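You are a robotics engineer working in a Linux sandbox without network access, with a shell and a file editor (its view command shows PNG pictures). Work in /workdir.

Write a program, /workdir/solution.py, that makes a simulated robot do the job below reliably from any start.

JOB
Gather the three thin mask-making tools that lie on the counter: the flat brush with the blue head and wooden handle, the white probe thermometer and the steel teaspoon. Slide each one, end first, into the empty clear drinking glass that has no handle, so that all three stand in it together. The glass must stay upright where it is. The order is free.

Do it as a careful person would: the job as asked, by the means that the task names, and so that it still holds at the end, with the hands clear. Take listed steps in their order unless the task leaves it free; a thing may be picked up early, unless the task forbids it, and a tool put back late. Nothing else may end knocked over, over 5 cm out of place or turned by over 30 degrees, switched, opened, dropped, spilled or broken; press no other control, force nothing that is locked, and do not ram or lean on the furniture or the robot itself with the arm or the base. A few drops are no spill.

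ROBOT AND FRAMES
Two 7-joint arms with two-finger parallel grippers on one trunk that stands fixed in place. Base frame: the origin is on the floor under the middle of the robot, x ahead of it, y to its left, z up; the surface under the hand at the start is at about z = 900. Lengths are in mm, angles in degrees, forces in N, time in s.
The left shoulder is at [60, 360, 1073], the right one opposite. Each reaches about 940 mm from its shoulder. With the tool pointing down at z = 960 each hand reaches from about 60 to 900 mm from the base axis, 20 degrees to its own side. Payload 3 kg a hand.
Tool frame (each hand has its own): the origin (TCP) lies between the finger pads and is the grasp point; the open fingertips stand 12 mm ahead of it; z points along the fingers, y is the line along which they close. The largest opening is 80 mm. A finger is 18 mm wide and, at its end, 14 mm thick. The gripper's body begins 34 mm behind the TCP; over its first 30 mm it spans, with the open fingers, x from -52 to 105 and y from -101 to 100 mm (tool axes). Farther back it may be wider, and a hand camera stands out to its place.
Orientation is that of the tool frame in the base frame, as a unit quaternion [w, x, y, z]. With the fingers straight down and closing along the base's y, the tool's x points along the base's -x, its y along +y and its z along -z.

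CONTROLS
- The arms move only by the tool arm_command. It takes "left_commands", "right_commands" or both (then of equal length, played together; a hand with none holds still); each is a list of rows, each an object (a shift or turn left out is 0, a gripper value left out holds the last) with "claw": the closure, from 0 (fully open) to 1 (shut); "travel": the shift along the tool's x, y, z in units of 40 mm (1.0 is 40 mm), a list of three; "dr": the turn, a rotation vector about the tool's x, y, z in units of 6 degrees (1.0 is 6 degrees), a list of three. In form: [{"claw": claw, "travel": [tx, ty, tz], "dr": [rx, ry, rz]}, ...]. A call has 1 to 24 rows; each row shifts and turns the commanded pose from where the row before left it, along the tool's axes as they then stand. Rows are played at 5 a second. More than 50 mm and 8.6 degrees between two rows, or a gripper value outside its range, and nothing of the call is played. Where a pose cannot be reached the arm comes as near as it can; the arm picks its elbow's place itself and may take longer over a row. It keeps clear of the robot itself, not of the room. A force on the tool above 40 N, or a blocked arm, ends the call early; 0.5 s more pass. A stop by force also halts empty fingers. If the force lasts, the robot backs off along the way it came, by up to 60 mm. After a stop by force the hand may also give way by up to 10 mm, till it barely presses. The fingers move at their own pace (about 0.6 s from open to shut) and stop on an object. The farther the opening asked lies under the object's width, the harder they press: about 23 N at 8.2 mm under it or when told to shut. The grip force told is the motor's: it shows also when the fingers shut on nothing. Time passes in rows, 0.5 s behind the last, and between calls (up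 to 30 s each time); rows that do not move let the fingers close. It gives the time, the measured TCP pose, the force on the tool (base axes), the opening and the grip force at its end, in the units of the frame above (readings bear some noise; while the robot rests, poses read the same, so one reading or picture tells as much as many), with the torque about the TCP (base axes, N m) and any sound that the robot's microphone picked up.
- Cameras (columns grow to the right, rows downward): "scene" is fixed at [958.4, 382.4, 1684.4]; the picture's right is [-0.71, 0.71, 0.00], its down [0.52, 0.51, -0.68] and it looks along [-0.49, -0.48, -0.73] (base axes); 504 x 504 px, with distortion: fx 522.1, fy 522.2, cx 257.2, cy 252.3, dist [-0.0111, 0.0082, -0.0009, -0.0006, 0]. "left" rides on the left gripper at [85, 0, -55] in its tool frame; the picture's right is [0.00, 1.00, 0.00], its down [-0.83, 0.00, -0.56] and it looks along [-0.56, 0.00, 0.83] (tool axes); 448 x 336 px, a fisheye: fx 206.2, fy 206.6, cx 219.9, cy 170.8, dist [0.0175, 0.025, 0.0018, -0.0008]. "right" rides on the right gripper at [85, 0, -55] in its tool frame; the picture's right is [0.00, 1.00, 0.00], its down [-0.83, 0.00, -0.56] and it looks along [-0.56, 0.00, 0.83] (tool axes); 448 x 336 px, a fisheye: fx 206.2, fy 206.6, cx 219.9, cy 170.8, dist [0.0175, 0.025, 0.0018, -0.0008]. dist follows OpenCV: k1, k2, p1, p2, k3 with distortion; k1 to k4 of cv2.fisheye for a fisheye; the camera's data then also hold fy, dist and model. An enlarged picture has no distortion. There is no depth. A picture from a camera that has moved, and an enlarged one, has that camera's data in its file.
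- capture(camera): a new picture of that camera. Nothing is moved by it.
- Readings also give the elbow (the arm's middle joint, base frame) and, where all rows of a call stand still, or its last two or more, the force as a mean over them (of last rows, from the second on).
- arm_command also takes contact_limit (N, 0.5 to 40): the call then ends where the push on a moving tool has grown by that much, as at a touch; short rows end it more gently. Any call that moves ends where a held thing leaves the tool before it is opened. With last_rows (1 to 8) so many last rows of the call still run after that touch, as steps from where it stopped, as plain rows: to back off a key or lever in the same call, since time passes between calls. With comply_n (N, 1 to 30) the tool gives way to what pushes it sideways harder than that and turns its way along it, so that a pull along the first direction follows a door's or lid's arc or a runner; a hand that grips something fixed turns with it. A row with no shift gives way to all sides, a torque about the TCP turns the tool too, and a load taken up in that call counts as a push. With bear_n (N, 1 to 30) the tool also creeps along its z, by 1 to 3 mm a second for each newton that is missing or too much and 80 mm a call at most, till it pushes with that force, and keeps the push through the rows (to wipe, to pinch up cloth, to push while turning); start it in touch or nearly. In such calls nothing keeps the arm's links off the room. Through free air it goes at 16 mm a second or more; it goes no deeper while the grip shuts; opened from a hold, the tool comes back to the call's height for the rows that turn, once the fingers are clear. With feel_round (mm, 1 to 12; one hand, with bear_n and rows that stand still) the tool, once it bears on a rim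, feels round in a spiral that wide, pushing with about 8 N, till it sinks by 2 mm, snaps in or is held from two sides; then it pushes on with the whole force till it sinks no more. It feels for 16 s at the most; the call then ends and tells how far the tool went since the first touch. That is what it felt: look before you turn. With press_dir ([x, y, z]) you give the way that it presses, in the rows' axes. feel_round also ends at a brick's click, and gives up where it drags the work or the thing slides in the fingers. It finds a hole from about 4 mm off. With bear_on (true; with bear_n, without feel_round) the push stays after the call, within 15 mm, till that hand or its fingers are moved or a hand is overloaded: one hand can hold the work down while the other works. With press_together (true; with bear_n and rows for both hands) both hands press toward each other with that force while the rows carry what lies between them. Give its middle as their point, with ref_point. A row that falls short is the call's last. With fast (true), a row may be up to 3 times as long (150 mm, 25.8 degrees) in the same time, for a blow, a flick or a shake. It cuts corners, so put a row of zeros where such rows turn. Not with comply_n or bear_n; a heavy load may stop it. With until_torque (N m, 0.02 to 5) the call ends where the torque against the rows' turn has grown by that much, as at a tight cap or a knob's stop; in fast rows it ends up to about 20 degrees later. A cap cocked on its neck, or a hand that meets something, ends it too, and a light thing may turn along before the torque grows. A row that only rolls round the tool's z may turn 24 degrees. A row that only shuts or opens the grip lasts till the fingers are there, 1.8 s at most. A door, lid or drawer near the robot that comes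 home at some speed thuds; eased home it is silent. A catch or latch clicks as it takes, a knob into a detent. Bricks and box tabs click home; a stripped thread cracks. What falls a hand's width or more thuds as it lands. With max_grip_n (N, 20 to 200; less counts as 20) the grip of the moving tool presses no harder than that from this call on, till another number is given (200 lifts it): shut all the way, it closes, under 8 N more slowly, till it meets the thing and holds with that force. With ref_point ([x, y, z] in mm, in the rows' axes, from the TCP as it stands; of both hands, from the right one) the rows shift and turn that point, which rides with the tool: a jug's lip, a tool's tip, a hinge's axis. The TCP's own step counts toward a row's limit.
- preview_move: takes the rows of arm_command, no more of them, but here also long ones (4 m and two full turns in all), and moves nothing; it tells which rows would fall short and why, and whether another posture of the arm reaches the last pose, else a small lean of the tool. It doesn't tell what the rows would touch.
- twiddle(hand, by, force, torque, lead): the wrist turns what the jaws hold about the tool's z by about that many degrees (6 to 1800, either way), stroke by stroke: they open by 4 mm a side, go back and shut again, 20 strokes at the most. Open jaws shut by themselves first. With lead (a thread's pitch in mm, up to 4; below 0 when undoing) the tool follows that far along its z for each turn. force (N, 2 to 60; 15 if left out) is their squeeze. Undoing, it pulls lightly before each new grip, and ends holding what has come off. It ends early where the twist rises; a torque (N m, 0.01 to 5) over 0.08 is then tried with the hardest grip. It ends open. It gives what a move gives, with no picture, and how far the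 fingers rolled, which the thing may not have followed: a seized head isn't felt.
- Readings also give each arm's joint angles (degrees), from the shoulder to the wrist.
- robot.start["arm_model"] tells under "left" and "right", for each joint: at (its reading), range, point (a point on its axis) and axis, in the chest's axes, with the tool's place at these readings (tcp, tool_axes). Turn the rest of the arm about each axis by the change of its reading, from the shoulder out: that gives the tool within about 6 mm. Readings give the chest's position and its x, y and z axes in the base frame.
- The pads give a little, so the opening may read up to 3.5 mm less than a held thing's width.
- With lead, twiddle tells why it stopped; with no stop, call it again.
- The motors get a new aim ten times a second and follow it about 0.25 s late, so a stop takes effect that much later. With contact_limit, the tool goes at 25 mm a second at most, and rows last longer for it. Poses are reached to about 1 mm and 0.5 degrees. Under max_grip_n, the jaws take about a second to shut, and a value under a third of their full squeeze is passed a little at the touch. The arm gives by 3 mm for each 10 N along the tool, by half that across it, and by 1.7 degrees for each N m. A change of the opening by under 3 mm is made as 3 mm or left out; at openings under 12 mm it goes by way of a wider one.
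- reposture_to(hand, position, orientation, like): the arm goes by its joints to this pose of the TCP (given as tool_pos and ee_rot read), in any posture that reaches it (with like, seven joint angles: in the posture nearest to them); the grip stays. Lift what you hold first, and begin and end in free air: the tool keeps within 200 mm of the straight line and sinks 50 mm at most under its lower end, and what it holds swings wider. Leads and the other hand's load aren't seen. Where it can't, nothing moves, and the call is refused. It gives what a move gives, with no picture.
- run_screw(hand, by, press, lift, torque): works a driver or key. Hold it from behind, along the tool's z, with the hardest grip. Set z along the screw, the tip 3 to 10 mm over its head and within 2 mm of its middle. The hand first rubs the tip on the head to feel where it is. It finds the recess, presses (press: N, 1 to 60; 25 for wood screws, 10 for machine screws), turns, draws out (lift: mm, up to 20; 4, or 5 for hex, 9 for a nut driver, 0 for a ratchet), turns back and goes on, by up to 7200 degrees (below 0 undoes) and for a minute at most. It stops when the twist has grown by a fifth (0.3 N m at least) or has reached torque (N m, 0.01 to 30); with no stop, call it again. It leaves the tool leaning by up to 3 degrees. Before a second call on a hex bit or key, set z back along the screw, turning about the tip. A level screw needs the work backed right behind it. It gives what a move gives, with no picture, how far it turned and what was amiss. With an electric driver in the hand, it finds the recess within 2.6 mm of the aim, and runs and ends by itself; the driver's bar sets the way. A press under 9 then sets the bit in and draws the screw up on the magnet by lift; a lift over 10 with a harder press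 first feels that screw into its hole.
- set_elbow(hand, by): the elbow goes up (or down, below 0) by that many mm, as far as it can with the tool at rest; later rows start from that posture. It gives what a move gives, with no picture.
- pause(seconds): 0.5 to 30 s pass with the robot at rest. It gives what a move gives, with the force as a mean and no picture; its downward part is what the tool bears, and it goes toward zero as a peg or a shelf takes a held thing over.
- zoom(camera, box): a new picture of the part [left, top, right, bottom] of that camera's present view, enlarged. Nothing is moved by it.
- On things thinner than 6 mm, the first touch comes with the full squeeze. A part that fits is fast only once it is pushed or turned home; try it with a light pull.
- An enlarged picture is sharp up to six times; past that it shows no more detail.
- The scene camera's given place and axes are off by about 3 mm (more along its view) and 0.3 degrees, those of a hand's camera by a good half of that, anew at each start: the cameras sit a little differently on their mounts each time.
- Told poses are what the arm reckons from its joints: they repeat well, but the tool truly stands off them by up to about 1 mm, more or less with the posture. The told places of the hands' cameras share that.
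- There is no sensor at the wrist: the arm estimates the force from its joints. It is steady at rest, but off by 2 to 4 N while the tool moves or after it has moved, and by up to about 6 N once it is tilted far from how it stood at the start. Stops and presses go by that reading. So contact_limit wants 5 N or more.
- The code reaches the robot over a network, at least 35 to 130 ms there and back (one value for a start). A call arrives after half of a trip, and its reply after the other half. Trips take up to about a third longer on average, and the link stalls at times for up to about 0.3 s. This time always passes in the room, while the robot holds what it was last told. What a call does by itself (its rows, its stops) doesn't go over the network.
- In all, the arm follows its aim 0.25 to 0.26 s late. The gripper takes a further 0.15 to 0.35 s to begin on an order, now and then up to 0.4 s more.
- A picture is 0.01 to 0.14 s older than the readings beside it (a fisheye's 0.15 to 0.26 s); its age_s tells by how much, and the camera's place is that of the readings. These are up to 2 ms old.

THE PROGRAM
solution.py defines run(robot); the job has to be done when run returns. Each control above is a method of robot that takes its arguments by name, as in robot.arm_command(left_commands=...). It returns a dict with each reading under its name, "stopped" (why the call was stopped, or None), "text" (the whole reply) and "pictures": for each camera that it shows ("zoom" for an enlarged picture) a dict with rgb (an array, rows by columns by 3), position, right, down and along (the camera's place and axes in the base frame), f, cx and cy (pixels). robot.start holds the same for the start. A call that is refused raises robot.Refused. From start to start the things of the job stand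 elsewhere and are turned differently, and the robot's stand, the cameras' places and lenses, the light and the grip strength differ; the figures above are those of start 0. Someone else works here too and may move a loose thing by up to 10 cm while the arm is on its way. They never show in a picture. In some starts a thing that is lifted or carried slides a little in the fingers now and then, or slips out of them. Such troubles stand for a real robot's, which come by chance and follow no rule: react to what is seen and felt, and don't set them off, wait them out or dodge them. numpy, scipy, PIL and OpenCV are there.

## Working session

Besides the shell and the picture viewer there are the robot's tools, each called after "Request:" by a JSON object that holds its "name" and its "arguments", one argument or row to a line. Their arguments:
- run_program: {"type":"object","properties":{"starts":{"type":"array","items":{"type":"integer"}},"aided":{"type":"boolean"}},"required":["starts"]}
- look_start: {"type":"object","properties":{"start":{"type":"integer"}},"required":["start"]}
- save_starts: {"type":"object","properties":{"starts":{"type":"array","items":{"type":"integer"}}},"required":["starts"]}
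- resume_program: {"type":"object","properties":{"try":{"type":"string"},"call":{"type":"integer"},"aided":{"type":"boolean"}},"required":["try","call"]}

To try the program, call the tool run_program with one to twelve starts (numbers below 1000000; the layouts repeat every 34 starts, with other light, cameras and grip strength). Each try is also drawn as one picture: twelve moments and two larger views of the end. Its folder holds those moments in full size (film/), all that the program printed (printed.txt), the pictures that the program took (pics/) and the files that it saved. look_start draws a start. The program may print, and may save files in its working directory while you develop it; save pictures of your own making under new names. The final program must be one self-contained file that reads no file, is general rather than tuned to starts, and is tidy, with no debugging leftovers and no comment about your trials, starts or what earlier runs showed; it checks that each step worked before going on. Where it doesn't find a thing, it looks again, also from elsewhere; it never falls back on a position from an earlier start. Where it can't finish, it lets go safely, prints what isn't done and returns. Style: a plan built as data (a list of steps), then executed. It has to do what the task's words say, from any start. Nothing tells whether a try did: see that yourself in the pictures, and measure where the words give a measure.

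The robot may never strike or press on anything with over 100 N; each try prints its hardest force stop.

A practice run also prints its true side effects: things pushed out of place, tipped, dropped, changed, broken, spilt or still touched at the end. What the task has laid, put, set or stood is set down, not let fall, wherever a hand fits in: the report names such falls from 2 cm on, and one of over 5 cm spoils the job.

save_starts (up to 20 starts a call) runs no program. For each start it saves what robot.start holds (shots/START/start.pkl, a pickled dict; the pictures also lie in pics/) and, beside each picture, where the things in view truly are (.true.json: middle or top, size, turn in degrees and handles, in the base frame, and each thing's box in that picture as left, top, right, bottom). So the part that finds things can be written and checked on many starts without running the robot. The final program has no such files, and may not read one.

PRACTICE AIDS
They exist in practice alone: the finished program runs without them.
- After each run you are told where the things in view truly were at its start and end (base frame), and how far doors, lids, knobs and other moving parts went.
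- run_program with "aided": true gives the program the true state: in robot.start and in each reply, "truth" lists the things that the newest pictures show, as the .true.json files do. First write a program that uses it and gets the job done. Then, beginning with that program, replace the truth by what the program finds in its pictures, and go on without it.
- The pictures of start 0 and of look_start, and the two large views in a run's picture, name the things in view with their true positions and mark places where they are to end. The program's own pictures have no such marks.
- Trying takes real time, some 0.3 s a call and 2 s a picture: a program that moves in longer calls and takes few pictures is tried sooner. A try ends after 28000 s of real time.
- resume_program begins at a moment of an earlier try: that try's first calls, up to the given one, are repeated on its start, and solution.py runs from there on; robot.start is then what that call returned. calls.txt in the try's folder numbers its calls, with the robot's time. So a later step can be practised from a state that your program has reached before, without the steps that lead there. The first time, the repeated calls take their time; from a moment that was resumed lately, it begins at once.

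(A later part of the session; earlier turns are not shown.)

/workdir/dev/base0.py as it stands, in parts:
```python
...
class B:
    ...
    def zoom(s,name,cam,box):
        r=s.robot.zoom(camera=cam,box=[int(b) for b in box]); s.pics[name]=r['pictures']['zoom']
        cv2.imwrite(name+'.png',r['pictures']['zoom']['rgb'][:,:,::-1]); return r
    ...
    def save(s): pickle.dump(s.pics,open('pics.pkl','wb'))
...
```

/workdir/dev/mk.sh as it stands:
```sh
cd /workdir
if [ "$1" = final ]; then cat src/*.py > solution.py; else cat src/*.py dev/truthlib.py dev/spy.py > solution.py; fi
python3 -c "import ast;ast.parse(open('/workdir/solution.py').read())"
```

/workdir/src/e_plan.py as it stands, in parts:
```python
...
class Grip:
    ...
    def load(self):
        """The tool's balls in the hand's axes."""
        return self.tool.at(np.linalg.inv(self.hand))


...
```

```bash
cd /workdir; cat > dev/log.sh <<'E'
grep -v '^\s*$' /workdir/runs/$1/printed.txt | sed -E 's/ cpu[0-9]+//; s/[GK]0\.[4-9][0-9](\([0-9]\))? //g; s/edge [0-9]+ clutter [0-9]+//; s/; the commanded.*//; s/lying /l/; s/standing /s/' | grep -v -E 'glass_unmoved True|inspect_glass  glass' | cut -c1-130
E
sh dev/log.sh 030_start62; head -5 runs/030_start62/touch.txt | cut -c1-120
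```

```text
  209 00 survey True flat 0.71(2) probe0.47(2) teasp0.42(3) glass(3) l3 s0 
  260 02 look_again  teasp0.44(2) 
  276 03 look_again  teasp0.50(3) 
  288 04 survey True flat 0.71(3) probe0.45(3) teasp0.45(4) glass(3) l3 s0 
  349 06 look_again  teasp0.55(2) 
  358 07 straddled True teasp0.49(2) 
  363 08 look_at_held True teasp0.51(4) l x=50 end=-1 cam=1 slant=12 r w27 tipmoved 6 tiperr [-2.  0.  5.]
  369   STOP stopped in row 7 (left hand): the held thing left the tool
Trouble: stopped in row 7 (left hand): the held thing left the tool
  381 09 survey True flat 0.71(3) probe0.45(2) teasp0.47(3) glass(3) l3 s0 
  448 11 look_again  teasp0.51(1) 
  456 12 straddled True teasp0.48(1) 
  460   STOP stopped in row 4 (left hand): the held thing left the tool
Trouble: stopped in row 4 (left hand): the held thing left the tool
  474 13 survey True flat 0.71(3) probe0.45(2) teasp0.47(3) glass(3) l3 s0 
  544 15 look_again  teasp0.44(2) 
  553 16 straddled True teasp0.32(5) 
  556 17 look_at_held True teasp0.37(1) r x=-57 end=1 cam=-1 slant=20  w8 tipmoved 44 tiperr [ 2. -3.  5.]
  566 19 look_at_held True teasp0.38(2) r x=-57 end=1 cam=-1 slant=16  w8 tipmoved 7 tiperr [-1.  2. -5.]
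  594 20 inspect_glass  teasp0.41(4) glass(2) l2 s1
  631 21 look_again  flat 0.71(1) 
  640 22 straddled True flat 0.64(1) 
  643 23 look_at_held True flat 0.67(1) r x=53 end=-1 cam=-1 slant=-11 w35 tipmoved 3 tiperr [-1.  2.  1.]
  663 25 look_at_held True flat 0.64(1) r x=53 end=-1 cam=-1 slant=-12 w35 tipmoved 2 tiperr [-0.  4.  0.]
  702 26 inspect_glass  flat 0.66(4) teasp0.41(3) glass(2) l1 s2
Trouble: no grip suits the probe thermometer where it lies
  740 27 survey True probe0.47(3) glass(3) l1 s2 
  767 28 inspect_glass  flat 0.66(4) teasp0.38(4) glass(2) l1 s2
  802 29 look_again  probe0.33(2) 
  812 30 straddled True probe0.32(2) 
  815 31 look_at_held True probe0.40(7) r x=-80 end=1 cam=-1 slant=20  w23 tipmoved 7 tiperr [ 7. -1. -1.]
  834 33 look_at_held True probe0.41(2) r x=-80 end=1 cam=-1 slant=20  w23 tipmoved 8 tiperr [0. 4. 0.]
  874 34 inspect_glass  flat 0.52(3) probe0.64(5) teasp0.36(6) glass(3) l0 s3
Done: all three tools stand in the glass.
264 left None z 939.0 planned 0.0 F [1.6, 1.1, 0.6] None
266 left None z 927.8 planned 0.0 F [1.8, 1.1, -0.2] None
269 left None z 920.5 planned 0.0 F [2.4, 1.8, 5.0] None
353 left None z 934.0 planned 0.0 F [-0.1, -0.3, 0.5] None
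355 left None z 918.1 planned 0.0 F [-0.8, -0.1, 0.6] None
```

View /workdir/runs/030_start62/film.png

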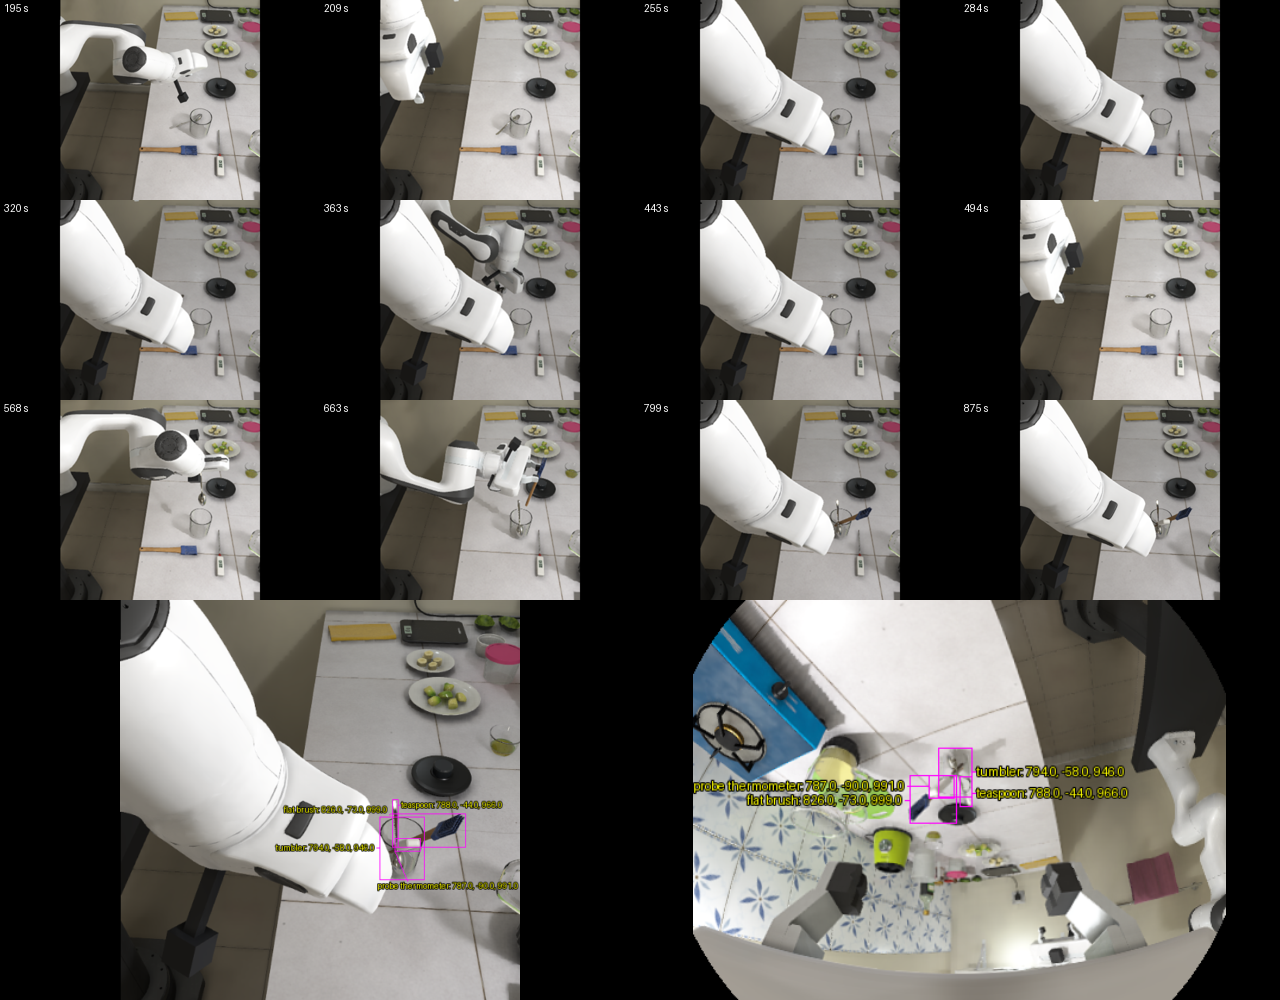

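```bash
cd /workdir; grep teasp runs/030_start62/touch.txt | cut -c1-140; cat > solution.py <<'E'
def run(robot):
    r=robot.arm_command(left_commands=[{"claw":1.0}],right_commands=[{"claw":1.0}]); a=(r["left_gripper_force"],r["right_gripper_force"])
    r=robot.pause(seconds=1); print(a,r["left_gripper_force"],r["right_gripper_force"])
E
grep -h -o "gripper_force.\{0,12\}" -r runs/0*/printed.txt | sort | uniq -c | sort -rn | head; head -c 600 runs/021_start62/calls.txt | head -3; grep -v '^\s*$' runs/021_start62/printed.txt | sed -n 3,14p | cut -c1-150
```

```text
578 right teasp z 1065.3 planned 1024.1 F [2.9, 0.7, 2.6] None
582 right teasp z 1024.2 planned 1024.1 F [3.9, -0.7, 2.8] stopped in row 17 (right hand): the force on the tool changed by as much as was a
      4 gripper_force: 0.0
      2 gripper_force: 0.1
      1 gripper_force: 43.1
      1 gripper_force: 0.2
1 1.7 s pause
2 3.3 s arm_command
3 4.9 s arm_command
   75 02 look_again  teasp0.52(1)  cpu1
   81 03 straddled True teasp0.40(1)  cpu0
   84 04 look_at_held True teasp0.40(3) l x=50 end=-1 cam=-1 slant=10  w27 tipmoved 2 tiperr [ 2. -0.  1.] cpu3
   90   STOP stopped in row 8 (left hand): the held thing left the tool; the commanded pose is now the measured one 0.0 80.0
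Trouble: stopped in row 8 (left hand): the held thing left the tool; the commanded pose is now the measured one
  101 05 survey True G0.73(3) G0.63(2) G0.72(4) K0.70 K0.53 flat 0.69(3) probe0.49(3) teasp0.45(2) glass(3) lying 3 standing 0 edge 584 clutter 673 cp
  148 06 inspect_glass  G0.75(3) G0.71(1) G0.79(7) glass(3) lying 3 standing 0 cpu1
  177 07 look_again  teasp0.49(4)  cpu1
  183 08 straddled True teasp0.42(4)  cpu1
  186 09 look_at_held True teasp0.43(2) r x=50 end=-1 cam=1 slant=-1 r w27 tipmoved 2 tiperr [-1.  1.  1.] cpu3
  195   STOP stopped in row 22 (right hand): the held thing left the tool; the commanded pose is now the measured one 79.6 0.0
Trouble: stopped in row 22 (right hand): the held thing left the tool; the commanded pose is now the measured one
```

Request:
{"name": "run_program", "arguments": {
  "starts": [62,54,60,57,53,58],
  "aided": true
}}

```text
start 62: the program ran to its end; ended at 3 s after 2 calls; force stops 0; side effects: none; picture: runs/031_start62/film.png
truly, at the start (base frame, mm): flat brush middle [682.0, -149.0, 906.0], turned 2.0 degrees; tumbler middle [714.0, -61.0, 946.0], turned 27.0 degrees; probe thermometer middle [865.0, -145.0, 907.0], turned 86.0 degrees; teaspoon middle [705.0, 219.0, 907.0], turned -149.0 degrees
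truly, at the end (base frame, mm): flat brush middle [682.0, -149.0, 906.0], turned 2.0 degrees; tumbler middle [714.0, -61.0, 946.0], turned 27.0 degrees; probe thermometer middle [865.0, -145.0, 907.0], turned 86.0 degrees; teaspoon middle [705.0, 219.0, 907.0], turned -149.0 degrees
(22.0, 32.6) 21.5 33.2

start 54: the program ran to its end; ended at 3 s after 2 calls; force stops 0; side effects: none; picture: runs/031_start54/film.png
truly, at the start (base frame, mm): flat brush middle [679.0, -99.0, 906.0], turned -141.0 degrees; tumbler middle [698.0, 48.0, 946.0], turned -63.0 degrees; probe thermometer middle [729.0, -451.0, 907.0], turned -111.0 degrees; teaspoon middle [615.0, 368.0, 907.0], turned -155.0 degrees
truly, at the end (base frame, mm): flat brush middle [679.0, -99.0, 906.0], turned -141.0 degrees; tumbler middle [698.0, 48.0, 946.0], turned -63.0 degrees; probe thermometer middle [729.0, -451.0, 907.0], turned -111.0 degrees; teaspoon middle [615.0, 368.0, 907.0], turned -155.0 degrees
(30.9, 28.0) 30.0 28.2

start 60: the program ran to its end; ended at 3 s after 2 calls; force stops 0; side effects: none; picture: runs/031_start60/film.png
truly, at the start (base frame, mm): flat brush middle [701.0, 13.0, 906.0], turned 70.0 degrees; tumbler middle [848.0, 57.0, 946.0], turned 98.0 degrees; probe thermometer middle [771.0, -189.0, 907.0], turned 146.0 degrees; teaspoon middle [693.0, 230.0, 907.0], turned -44.0 degrees; blender lid middle [905.0, 300.0, 922.0], turned -90.0 degrees
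truly, at the end (base frame, mm): flat brush middle [701.0, 13.0, 906.0], turned 70.0 degrees; tumbler middle [848.0, 57.0, 946.0], turned 98.0 degrees; probe thermometer middle [771.0, -189.0, 907.0], turned 146.0 degrees; teaspoon middle [693.0, 230.0, 907.0], turned -44.0 degrees; blender lid middle [905.0, 300.0, 922.0], turned -90.0 degrees
(31.3, 30.7) 31.1 31.0

start 57: the program ran to its end; ended at 3 s after 2 calls; force stops 0; side effects: none; picture: runs/031_start57/film.png
truly, at the start (base frame, mm): flat brush middle [551.0, -60.0, 906.0], turned 93.0 degrees; tumbler middle [654.0, 50.0, 946.0], turned -115.0 degrees; probe thermometer middle [713.0, -127.0, 907.0], turned 134.0 degrees; teaspoon middle [724.0, 358.0, 907.0], turned -103.0 degrees; blender lid middle [855.0, 250.0, 922.0], turned -90.0 degrees; blender jug middle [961.0, -167.0, 1011.0], turned -15.0 degrees
truly, at the end (base frame, mm): flat brush middle [551.0, -60.0, 906.0], turned 93.0 degrees; tumbler middle [654.0, 50.0, 946.0], turned -115.0 degrees; probe thermometer middle [713.0, -127.0, 907.0], turned 134.0 degrees; teaspoon middle [724.0, 358.0, 907.0], turned -103.0 degrees; blender lid middle [855.0, 250.0, 922.0], turned -90.0 degrees; blender jug middle [961.0, -167.0, 1011.0], turned -15.0 degrees
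(20.4, 21.0) 20.3 21.2

start 53: the program ran to its end; ended at 3 s after 2 calls; force stops 0; side effects: none; picture: runs/031_start53/film.png
truly, at the start (base frame, mm): flat brush middle [572.0, -229.0, 906.0], turned 83.0 degrees; tumbler middle [638.0, -34.0, 946.0], turned 83.0 degrees; probe thermometer middle [709.0, -466.0, 907.0], turned 64.0 degrees; teaspoon middle [633.0, 364.0, 907.0], turned -37.0 degrees
truly, at the end (base frame, mm): flat brush middle [572.0, -229.0, 906.0], turned 83.0 degrees; tumbler middle [638.0, -34.0, 946.0], turned 83.0 degrees; probe thermometer middle [709.0, -466.0, 907.0], turned 64.0 degrees; teaspoon middle [633.0, 364.0, 907.0], turned -37.0 degrees
(28.7, 28.0) 28.8 28.2

start 58: the program ran to its end; ended at 3 s after 2 calls; force stops 0; side effects: none; picture: runs/031_start58/film.png
truly, at the start (base frame, mm): flat brush middle [648.0, -28.0, 906.0], turned 178.0 degrees; tumbler middle [820.0, 54.0, 946.0], turned -101.0 degrees; probe thermometer middle [744.0, -287.0, 907.0], turned -44.0 degrees; teaspoon middle [601.0, 210.0, 907.0], turned -12.0 degrees
truly, at the end (base frame, mm): flat brush middle [648.0, -28.0, 906.0], turned 178.0 degrees; tumbler middle [820.0, 54.0, 946.0], turned -101.0 degrees; probe thermometer middle [744.0, -287.0, 907.0], turned -44.0 degrees; teaspoon middle [601.0, 210.0, 907.0], turned -12.0 degrees
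(27.8, 27.2) 28.2 27.8
```

```bash
cd /workdir; grep STOP runs/020_start57/printed.txt | cut -c1-100; grep -B1 pause runs/020_start57/calls.txt | head -8;  grep -B1 pause runs/021_start62/calls.txt | head -12; grep -B1 pause runs/030_start62/calls.txt | head -30 | tr '\n' ';'; cat > solution.py <<'E'
def run(robot):
    robot.pause(seconds=1)
E
```

```text
   94   STOP stopped in row 4 (left hand): the held thing left the tool; the commanded pose is now t
1 1.6 s pause
--
42 93.8 s arm_command
43 95.4 s pause
--
96 202.5 s arm_command
97 203.6 s pause
--
1 1.7 s pause
--
42 89.5 s arm_command
43 91.1 s pause
--
87 195.2 s arm_command
88 196.8 s pause
--
127 270.8 s arm_command
128 272.4 s pause
--
230 490.9 s arm_command
1 1.7 s pause;--;42 89.5 s arm_command;43 91.1 s pause;--;87 195.2 s arm_command;88 196.8 s pause;--;91 197.1 s capture;92 198.8 s pause;--;131 275.7 s zoom;132 278.1 s pause;--;176 368.8 s arm_command;177 370.4 s pause;--;218 459.9 s arm_command;219 461.5 s pause;--;274 582.0 s arm_command;275 583.1 s pause;--;306 690.5 s arm_command;307 691.6 s pause;--;315 702.9 s zoom;316 734.5 s pause;--;362 859.2 s arm_command;
```

Request:
{"name": "resume_program", "arguments": {
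  "try": "020_start57",
  "call": 43
}}

```text
start 57: the program ran to its end; ended at 97 s after 1 calls; force stops 1, the hardest at 40 N; side effects: none; picture: runs/032_start57/film.png
truly, at the start (base frame, mm): flat brush middle [551.0, -60.0, 906.0], turned 93.0 degrees; tumbler middle [654.0, 50.0, 946.0], turned -115.0 degrees; probe thermometer middle [713.0, -127.0, 907.0], turned 134.0 degrees; teaspoon middle [724.0, 358.0, 907.0], turned -103.0 degrees; blender lid middle [855.0, 250.0, 922.0], turned -90.0 degrees; blender jug middle [961.0, -167.0, 1011.0], turned -15.0 degrees
truly, at the end (base frame, mm): flat brush middle [551.0, -60.0, 906.0], turned 93.0 degrees; tumbler middle [654.0, 50.0, 946.0], turned -115.0 degrees; probe thermometer middle [713.0, -127.0, 907.0], turned 134.0 degrees; teaspoon middle [755.0, 311.0, 908.0], turned -78.0 degrees; blender lid middle [855.0, 250.0, 922.0], turned -90.0 degrees; small glass cup middle [1020.0, 373.0, 925.0], turned -90.0 degrees; piece of avocado middle [871.0, 566.0, 917.0], turned -150.0 degrees; side plate middle [900.0, 590.0, 910.0], turned -90.0 degrees; piece of avocado middle [865.0, 613.0, 915.0], turned -70.0 degrees; piece of avocado middle [905.0, 595.0, 917.0], turned -15.0 degrees; blender speed dial middle [1157.0, 232.0, 985.0], turned to 0.0 degrees (shut 0.0, open 100.0)
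truly, parts that move: blender speed dial turns from 0 (shut) to 100 (open) degrees: 0 at the start, 0 to 0 on the way, 0 at the end; left cupboard door turns from 0 (shut) to 108 (open) degrees: 0 at the start, 0 to 0 on the way, 0 at the end
```

Request:
{"name": "resume_program", "arguments": {
  "try": "021_start62",
  "call": 43
}}

```text
start 62: the program ran to its end; ended at 93 s after 1 calls; force stops 0; side effects: none; picture: runs/033_start62/film.png
truly, at the start (base frame, mm): flat brush middle [682.0, -149.0, 906.0], turned 2.0 degrees; tumbler middle [714.0, -61.0, 946.0], turned 27.0 degrees; probe thermometer middle [865.0, -145.0, 907.0], turned 86.0 degrees; teaspoon middle [705.0, 219.0, 907.0], turned -149.0 degrees
truly, at the end (base frame, mm): flat brush middle [682.0, -149.0, 906.0], turned 2.0 degrees; tumbler middle [714.0, -61.0, 946.0], turned 27.0 degrees; probe thermometer middle [865.0, -145.0, 907.0], turned 86.0 degrees; teaspoon middle [710.0, 141.0, 907.0], turned -151.0 degrees; blender lid middle [905.0, 200.0, 922.0], turned -90.0 degrees; small glass cup middle [1070.0, 323.0, 925.0], turned -90.0 degrees
truly, parts that move: left cupboard door turns from 0 (shut) to 108 (open) degrees: 0 at the start, 0 to 0 on the way, 0 at the end
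```

```bash
cd /workdir; sed -n 80,88p runs/021_start62/calls.txt | tr '\n' ';'; cat > solution.py <<'E'
from PIL import Image
def run(robot):
    m=robot.start
    print(m["time_s"],m["right_tool_pos"],m["right_ee_rot"],m["right_gripper_width"],m["right_wrist_force"],m["text"][-200:])
    r=robot.zoom(camera="scene",box=[120,200,370,450])
    print([(t["name"][:5],t["centre"],t.get("yaw"),t.get("tilt")) for t in r.get("truth",[]) if t["name"] in("teaspoon","tumbler")])
    Image.fromarray(r["pictures"]["zoom"]["rgb"]).save("z.png")
E
```

```text
80 182.7 s arm_command;81 182.8 s zoom;82 184.9 s arm_command;83 186.3 s arm_command;84 186.4 s zoom;85 186.9 s zoom;86 187.3 s zoom;87 195.2 s arm_command;88 196.8 s pause;
```

Request:
{"name": "resume_program", "arguments": {
  "try": "021_start62",
  "call": 87,
  "aided": true
}}

```text
start 62: the program ran to its end; ended at 196 s after 1 calls; force stops 0; side effects: teaspoon is still touched; picture: runs/034_start62/film.png
truly, at the start (base frame, mm): flat brush middle [682.0, -149.0, 906.0], turned 2.0 degrees; tumbler middle [714.0, -61.0, 946.0], turned 27.0 degrees; probe thermometer middle [865.0, -145.0, 907.0], turned 86.0 degrees; teaspoon middle [705.0, 219.0, 907.0], turned -149.0 degrees
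truly, at the end (base frame, mm): flat brush middle [682.0, -149.0, 906.0], turned 2.0 degrees; tumbler middle [794.0, -57.0, 946.0], turned 24.0 degrees; probe thermometer middle [865.0, -145.0, 907.0], turned 86.0 degrees; teaspoon middle [736.0, -12.0, 1089.0], turned 98.0 degrees; blender lid middle [905.0, 200.0, 922.0], turned -90.0 degrees; blender jug middle [1011.0, -217.0, 1011.0], turned -15.0 degrees
195.6 [726.2, 18.6, 1128.1] [0.49, -0.564, 0.663, 0.056] 26.6 [1.8, 3.4, 1.1] lbow: [238.9, -288.1, 1337.0]
right joints allow a turn about the tool's z of: [230.0, -200.0]
chest position: [0.1, 0.2, 1073.0]
chest axes: [[1.0, 0.0, 0.0], [0.0, 1.0, -0.0001], [0.0, 0.0001, 1.0]]
[('tumbl', [794.0, -57.0, 946.0], 24.0, 0), ('teasp', [736.0, -12.0, 1089.0], 98.0, 67)]
```

```bash
cd /workdir; python3 - <<'E'
import pickle,glob
for f in ['021_start62/log10_survey.pkl','023_start62/log00_survey.pkl','028_start62/log00_survey.pkl','030_start62/log00_survey.pkl','021_start62/log09_look_at_held.pkl']:
    t=pickle.load(open('runs/'+f,'rb'))['truth']; print(f,[(t[n]['centre'],t[n]['yaw'],t[n]['tilt']) for n in ('teaspoon','tumbler')])
E
for r in 021_start62 023_start62 034_start62; do sed -n '42p;78,88p' runs/$r/calls.txt | cut -d' ' -f1,2 | tr '\n' ';'; echo; done; cat runs/034_start62/printed.txt | head -3 | cut -c1-100
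```

```text
021_start62/log10_survey.pkl [([754.0, -25.0, 907.0], 48.0, 13), ([794.0, -57.0, 946.0], 24.0, 0)]
023_start62/log00_survey.pkl [([754.0, -25.0, 907.0], 48.0, 13), ([794.0, -57.0, 946.0], 24.0, 0)]
028_start62/log00_survey.pkl [([754.0, -25.0, 907.0], 48.0, 13), ([794.0, -57.0, 946.0], 24.0, 0)]
030_start62/log00_survey.pkl [([754.0, -25.0, 907.0], 48.0, 13), ([794.0, -57.0, 946.0], 24.0, 0)]
021_start62/log09_look_at_held.pkl [([710.0, 141.0, 953.0], -151.0, 13), ([794.0, -57.0, 946.0], 24.0, 0)]
42 89.5;78 179.1;79 181.8;80 182.7;81 182.8;82 184.9;83 186.3;84 186.4;85 186.9;86 187.3;87 195.2;88 196.8;
42 89.5;78 179.1;79 181.8;80 182.7;81 182.8;82 184.9;83 186.3;84 186.4;85 186.9;86 187.3;87 195.2;88 196.8;
42 89.5;78 179.1;79 181.8;80 182.7;81 182.8;82 184.9;83 186.3;84 186.4;85 186.9;86 187.3;87 195.6;88 195.7;
195.6 [726.2, 18.6, 1128.1] [0.49, -0.564, 0.663, 0.056] 26.6 [1.8, 3.4, 1.1] lbow: [238.9, -288.1, 
right joints allow a turn about the tool's z of: [230.0, -200.0]
chest position: [0.1, 0.2, 1073.0]
```

```bash
cd /workdir; cat > solution.py <<'E'
def run(robot):
    robot.pause(seconds=1)
E
```

```text
(no output)
```

Request:
{"name": "resume_program", "arguments": {
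  "try": "021_start62",
  "call": 88,
  "aided": true
}}

```text
start 62: the program ran to its end; ended at 198 s after 1 calls; force stops 0; side effects: teaspoon was dropped, not set down; picture: runs/035_start62/film.png
truly, at the start (base frame, mm): flat brush middle [682.0, -149.0, 906.0], turned 2.0 degrees; tumbler middle [714.0, -61.0, 946.0], turned 27.0 degrees; probe thermometer middle [865.0, -145.0, 907.0], turned 86.0 degrees; teaspoon middle [705.0, 219.0, 907.0], turned -149.0 degrees
truly, at the end (base frame, mm): flat brush middle [682.0, -149.0, 906.0], turned 2.0 degrees; tumbler middle [794.0, -57.0, 946.0], turned 24.0 degrees; probe thermometer middle [865.0, -145.0, 907.0], turned 86.0 degrees; teaspoon middle [754.0, -25.0, 907.0], turned 48.0 degrees; blender lid middle [905.0, 200.0, 922.0], turned -90.0 degrees; blender jug middle [1011.0, -217.0, 1011.0], turned -15.0 degrees
```

```bash
cd /workdir; cat > solution.py <<'E'
def run(robot):
    m=robot.start
    print(m["time_s"],m["left_tool_pos"],m["left_gripper_width"],m["stopped"])
    robot.pause(seconds=1)
E
```

```text
(no output)
```

Request:
{"name": "resume_program", "arguments": {
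  "try": "021_start62",
  "call": 42,
  "aided": true
}}

```text
start 62: the program ran to its end; ended at 91 s after 1 calls; force stops 0; side effects: none; picture: runs/036_start62/film.png
truly, at the start (base frame, mm): flat brush middle [682.0, -149.0, 906.0], turned 2.0 degrees; tumbler middle [714.0, -61.0, 946.0], turned 27.0 degrees; probe thermometer middle [865.0, -145.0, 907.0], turned 86.0 degrees; teaspoon middle [705.0, 219.0, 907.0], turned -149.0 degrees
truly, at the end (base frame, mm): flat brush middle [682.0, -149.0, 906.0], turned 2.0 degrees; tumbler middle [714.0, -61.0, 946.0], turned 27.0 degrees; probe thermometer middle [865.0, -145.0, 907.0], turned 86.0 degrees; teaspoon middle [710.0, 141.0, 907.0], turned -151.0 degrees; blender lid middle [905.0, 200.0, 922.0], turned -90.0 degrees; small glass cup middle [1070.0, 323.0, 925.0], turned -90.0 degrees
truly, parts that move: left cupboard door turns from 0 (shut) to 108 (open) degrees: 0 at the start, 0 to 0 on the way, 0 at the end
89.5 [676.2, 145.3, 1003.6] 0.0 stopped in row 8 (left hand): the held thing left the tool; the commanded pose is now the measured one
```

```bash
cd /workdir; sh dev/mk.sh final; python3 - <<'E'
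import re,ast,collections
s=open('solution.py').read(); t=ast.parse(s)
names=collections.Counter(re.findall(r'[A-Za-z_][A-Za-z_0-9]*',s))
defs=[n.name for n in ast.walk(t) if isinstance(n,(ast.FunctionDef,ast.ClassDef))]+[x.id for n in t.body if isinstance(n,ast.Assign) for tt in n.targets for x in ast.walk(tt) if isinstance(x,ast.Name)]+[a.asname or a.name for n in t.body if isinstance(n,(ast.Import,ast.ImportFrom)) for a in n.names]
print('unused',[d for d in defs if names[d]<2])
for f in ast.walk(t):
    if isinstance(f,ast.FunctionDef):
        st={n.id for n in ast.walk(f) if isinstance(n,ast.Name) and isinstance(n.ctx,ast.Store)}|{a.arg for a in f.args.args}; ld={n.id for n in ast.walk(f) if isinstance(n,ast.Name) and isinstance(n.ctx,ast.Load)}
        u=st-ld-{'_','self'}
        if u: print(f.name,u)
L=s.split('\n'); print(len(L),collections.Counter(len(l)//10*10 for l in L if len(l)>=120)); print([l for l in L if re.search(r'open\(|pickle|trial|start \d|debug|TODO',l)])
E
cat src/d1_camera.py src/d2_view.py
```

```text
unused ['__post_init__', 'optimize']
follow {'attempt'}
confirm {'tool'}
1716 Counter({120: 23, 130: 5})
[]

# ---------------------------------------------------------------- cameras

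CAMERAS = ("scene", *SIDES)


def project(picture, points):
    """Pixels (column, row) of points in a picture; points behind the camera land far outside."""
    axes = np.array([picture["right"], picture["down"], picture["along"]], np.float32)
    x, y, z = np.moveaxis((points - picture["position"]).astype(np.float32) @ axes.T, -1, 0)
    if picture.get("model") == "fisheye":
        off_axis = np.hypot(x, y) + 1e-6
        angle = np.arctan2(off_axis, z)
        scale = angle * np.polyval([*picture["dist"][::-1], 1], np.minimum(angle, 1.6) ** 2) / off_axis
    else:
        scale = 1 / np.maximum(z, 1e-3)
        if "dist" in picture:
            scale = scale * np.polyval([*picture["dist"][1::-1], 1], np.minimum((x * x + y * y) * scale ** 2, 1))
    return np.stack([picture["cx"] + picture["f"] * x * scale,
                     picture["cy"] + picture.get("fy", picture["f"]) * y * scale], -1).astype(np.float32)


def aimed(position, target):
    """The hand's pose that puts its camera at a position, looking at a target."""
    along = unit(np.asarray(target) - position)
    rotation = about("z", heading(along)) @ about("y", -np.degrees(np.arccos(-along[2]))) @ DOWN
    return pose(rotation, position) @ np.linalg.inv(CAMERA)


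class Cameras:
    """Takes enlarged pictures of places on the counter."""

    def __init__(self, body, arms):
        self.body, self.arms = body, arms
        self.lenses = body.robot.start["pictures"]

    def robot_shape(self):
        return {side: (self.body.hand(side), self.body.opening(side), arm.links(self.body.joints(side)))
                for side, arm in self.arms.items()}

    def shoot(self, camera, centre, radius):
        """A view of a ball round this centre, as far as the camera has it in sight; None where it has not."""
        lens = dict(self.lenses[camera])
        if camera in SIDES:
            mount = self.body.hand(camera) @ CAMERA
            lens.update(position=mount[:3, 3], right=mount[:3, 1], down=-mount[:3, 0], along=mount[:3, 2])
        size = np.array(lens["rgb"].shape[1::-1])
        half = min(lens["f"] * np.arctan(radius / length(centre - lens["position"])), 0.45 * size.min())
        middle = project(lens, centre)
        if (middle < -0.6 * half).any() or (middle > size + 0.6 * half).any():
            return None
        middle = np.clip(middle, half + 1, size - half - 1)
        box = [int(value) for value in (*(middle - half), *(middle + half))]
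        return View(camera, self.body.call("zoom", camera=camera, box=box)["pictures"]["zoom"], self.robot_shape(), centre)

    def views(self, cameras, centres, radius):
        shots = (self.shoot(camera, np.asarray(centre, float), radius) for camera in cameras for centre in centres)
        return [view for view in shots if view is not None]


# ---------------------------------------------------------------- what a picture shows

EDGE_BINS = 8
# Ranges of log(red / green), log(blue / green) and log brightness against the counter's,
# and the width of the surroundings from which a spot of the colour stands out.
COLOURS = {"wood": ((0.13, 0.40), (-0.60, -0.23), (-1.5, 0.2), 150),
           "blue": ((-0.42, -0.07), (0.17, 0.70), (-1.8, 0.0), 120),
           "red": ((0.33, 2.00), (-0.25, 0.10), (-1.8, 0.2), 40),
           "yellow": ((-0.06, 0.09), (-0.60, -0.25), (-0.7, 0.3), 300),
           "display": ((-0.20, -0.04), (-0.20, -0.02), (-1.6, 0.2), 60),
           "cream": ((-0.06, 0.08), (-0.14, -0.03), (-0.8, 0.4), 70),
           "steel": ((-0.06, 0.07), (-0.22, 0.04), (-1.6, -0.3), 70),
           "grey": ((-0.08, 0.10), (-0.28, 0.08), (-4.0, 2.0), 0),
           "glint": (None, None, None, 70),
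           "lone glint": (None, None, None, 70),
           "black": ((-0.10, 0.10), (-0.12, 0.12), (-4.0, -0.85), 300),
           "pale": ((-0.05, 0.06), (-0.10, 0.06), (-0.55, 1.0), 60),
           "counter": ((-0.06, 0.07), (-0.11, 0.07), (-0.85, 1.0), 0)}


def blurred(image, sigma):
    return cv2.GaussianBlur(image, (0, 0), sigma)


def percent(shares):
    return np.rint(100 * shares).astype(np.int8)


def robot_depth(picture, shape, stride):
    """How far off the robot is along the ray of every few pixels; infinite where it is not in the way."""
    rows, columns = (np.arange(stride / 2, size + stride / 2, stride) for size in picture["rgb"].shape[:2])
    x, y = np.meshgrid((columns - picture["cx"]) / picture["f"], (rows - picture["cy"]) / picture["f"])
    rays = unit(np.stack([x, y, np.ones_like(x)], -1) @ np.array([picture["right"], picture["down"], picture["along"]]))
    depth = np.full(x.shape, np.inf)
    for hand, opening, links in shape.values():
        eye, local = (picture["position"] - hand[:3, 3]) @ hand[:3, :3], rays @ hand[:3, :3] + 1e-9
        fingers = [(np.array(box) + [0, opening / 2, 0]) * [1, sign, 1] for box in FINGER_BOXES for sign in (1, -1)]
        for box in fingers + HAND_BOXES:
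            first, second = ((np.array(corner) - eye) / local for corner in box)
            enters, leaves = np.minimum(first, second).max(-1), np.maximum(first, second).min(-1)
            depth = np.where((0 < enters) & (enters < leaves), np.minimum(depth, enters), depth)
        for *centre, radius in links:
            offset = np.array(centre) - picture["position"]
            along = rays @ offset
            depth = np.where((along > 0) & (offset @ offset - along ** 2 < radius ** 2), np.minimum(depth, along), depth)
    return depth


class View:
    """An enlarged picture, worked up into edges and colours that a figure can be held against."""
    STRIDE = 4

    def __init__(self, camera, picture, robot_shape, target):
        self.camera = camera
        self.eye = np.array(picture["position"], float)         # the camera's place as told
        self.picture = dict(picture, position=self.eye)
        self.scale = picture["f"] / length(target - self.eye)   # pixels to the mm
        self.hidden_beyond = robot_depth(self.picture, robot_shape, self.STRIDE)
        logs = np.log(blurred(picture["rgb"].astype(np.float32), 0.8) + 10)
        self.tones = np.dstack([logs[..., [0, 2]] - logs[..., [1]], logs.mean(-1)])
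        bright = self.tones[..., 2] >= np.percentile(self.tones[..., 2], 60)
        grey = bright & (np.abs(self.tones[..., :2]).max(-1) < 0.2)
        self.tones -= np.median(self.tones[grey if grey.any() else bright], axis=0)
        self.edge_gaps = self.find_edges(blurred(logs, 0.6))
        self.maps = {}

    @staticmethod
    def find_edges(logs):
        """For faint, plain and strong edges, and for each direction: how many quarter pixels off the nearest one is."""
        dx, dy = (cv2.Sobel(logs, cv2.CV_32F, *order) / 8 for order in ((1, 0), (0, 1)))
        channel = np.hypot(dx, dy).argmax(-1)[..., None]
        dx, dy = (np.take_along_axis(part, channel, -1)[..., 0] for part in (dx, dy))
        direction = np.arctan2(dx, -dy) / np.pi * EDGE_BINS
        faint = float(np.clip(4 * np.percentile(np.hypot(dx, dy), 35), 0.008, 0.02))
        gaps = []
        for level in (faint, 0.035, 0.07):
            edges = cv2.Canny((4000 * dx).astype(np.int16), (4000 * dy).astype(np.int16), 2800 * level, 5600 * level, L2gradient=True) > 0
            offs = (np.abs((direction - i + EDGE_BINS / 2) % EDGE_BINS - EDGE_BINS / 2) for i in range(EDGE_BINS))
            elsewhere = (np.uint8(~edges | (off >= 1)) for off in offs)
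            gaps.append([np.uint8(4 * cv2.distanceTransform(part, cv2.DIST_L2, 3).clip(0, 63) + 0.5) for part in elsewhere])
        return gaps

    def edges(self, tolerance):
        """For each direction: by how many percent each pixel is nearer to an edge than those round it."""
        if tolerance not in self.maps:
            reach = max(2.0, tolerance * self.scale)
            nearness = np.clip(1 - np.arange(256, dtype=np.float32) / (4 * reach), 0, 1) / len(self.edge_gaps)
            layers = (sum(cv2.LUT(gaps, nearness) for gaps in levels) for levels in zip(*self.edge_gaps))
            size = (int(8 * reach) | 1,) * 2
            self.maps[tolerance] = np.array([percent(layer - 0.8 * cv2.blur(layer, size)) for layer in layers])
        return self.maps[tolerance]

    def square(self, width):
        return np.ones((int(width * self.scale) | 1,) * 2, np.uint8)

    def amount(self, colour):
        """How much of this colour there is at each pixel; glint is the play of light and dark on bright metal."""
        if colour == "glint":
            light, sigma = self.tones[..., 2], max(1.2, 1.2 * self.scale)
            return np.clip(blurred(np.abs(light - blurred(light, sigma)), sigma) / 0.09, 0, 1) * self.amount("grey")
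        if colour == "lone glint":
            bare = cv2.morphologyEx(self.amount("counter"), cv2.MORPH_CLOSE, self.square(34))
            return self.amount("glint") * cv2.erode(bare, self.square(9))
        low, high = np.array(COLOURS[colour][:3], np.float32).T
        inside = np.minimum(self.tones - low, high - self.tones) / np.float32([0.05, 0.07, 0.2])
        return np.clip(inside + 0.5, 0, 1).prod(-1)

    def spots(self, colour, tolerance):
        """How many percent more of this colour there is at each pixel than round it."""
        if (colour, tolerance) not in self.maps:
            amount = self.amount(colour)
            round_it = cv2.blur(amount, self.square(COLOURS[colour][3]).shape)
            self.maps[colour, tolerance] = percent(blurred(amount, max(0.5, tolerance * self.scale / 3)) - round_it)
        return self.maps[colour, tolerance]

    def blank_out(self, cover):
        """Leave the part of the picture that these balls take up out of all further matches."""
        for pixel, radius in zip(project(self.picture, cover[:, :3]), (cover[:, 3] + 3) * self.scale):
            cv2.circle(self.hidden_beyond, np.int32(pixel / self.STRIDE).tolist(), round(radius / self.STRIDE), 0, -1)

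    def locate(self, points):
        """The rows and columns of points, and whether the picture shows them."""
        return self.index(project(self.picture, points), length(points - self.picture["position"]))

    def index(self, pixels, distance):
        height, width = self.tones.shape[:2]
        inside = np.clip(pixels, 0, np.float32([width - 1, height - 1]))
        columns, rows = np.moveaxis(np.rint(inside).astype(np.int32), -1, 0)
        shown = (inside == pixels).all(-1) & (distance < self.hidden_beyond[rows // self.STRIDE, columns // self.STRIDE] + 3)
        return rows, columns, shown

    def match(self, figure, poses, tolerance):
        """How well the figure at these poses agrees with the picture, and how much of it is shown."""
        eye = self.picture["position"]
        nodes = place(poses, figure.nodes(np.einsum("ni,nij->nj", eye - poses[:, :3, 3], poses[:, :3, :3])))
        pixels, distance = project(self.picture, nodes), length(nodes - eye)
        first, second = figure.links
        span = pixels[:, second] - pixels[:, first]
        rows, columns, shown = self.index(pixels[:, first] + span / 2, distance[:, first])
        direction = np.rint(np.arctan2(span[..., 1], span[..., 0]) / np.pi * EDGE_BINS).astype(np.int32) % EDGE_BINS
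        weights = figure.weights * np.minimum(length(span) * distance[:, first] / self.picture["f"], figure.lengths)
        whole = 0.8 * weights.clip(0).sum(1, keepdims=True) + 0.2 * figure.weights.clip(0) @ figure.lengths
        weights = shown * weights / whole
        weights *= 1 - sum(max(share, 0) for _, _, share in figure.patches)
        agreement, coverage = (weights * self.edges(tolerance)[direction, rows, columns]).sum(1), weights.clip(0).sum(1)
        for colour, points, share in figure.patches:
            rows, columns, shown = self.locate(place(poses, points))
            agreement += share * (shown * self.spots(colour, tolerance)[rows, columns]).mean(1)
            coverage += max(share, 0) * shown.mean(1)
        return agreement / 100, coverage
```

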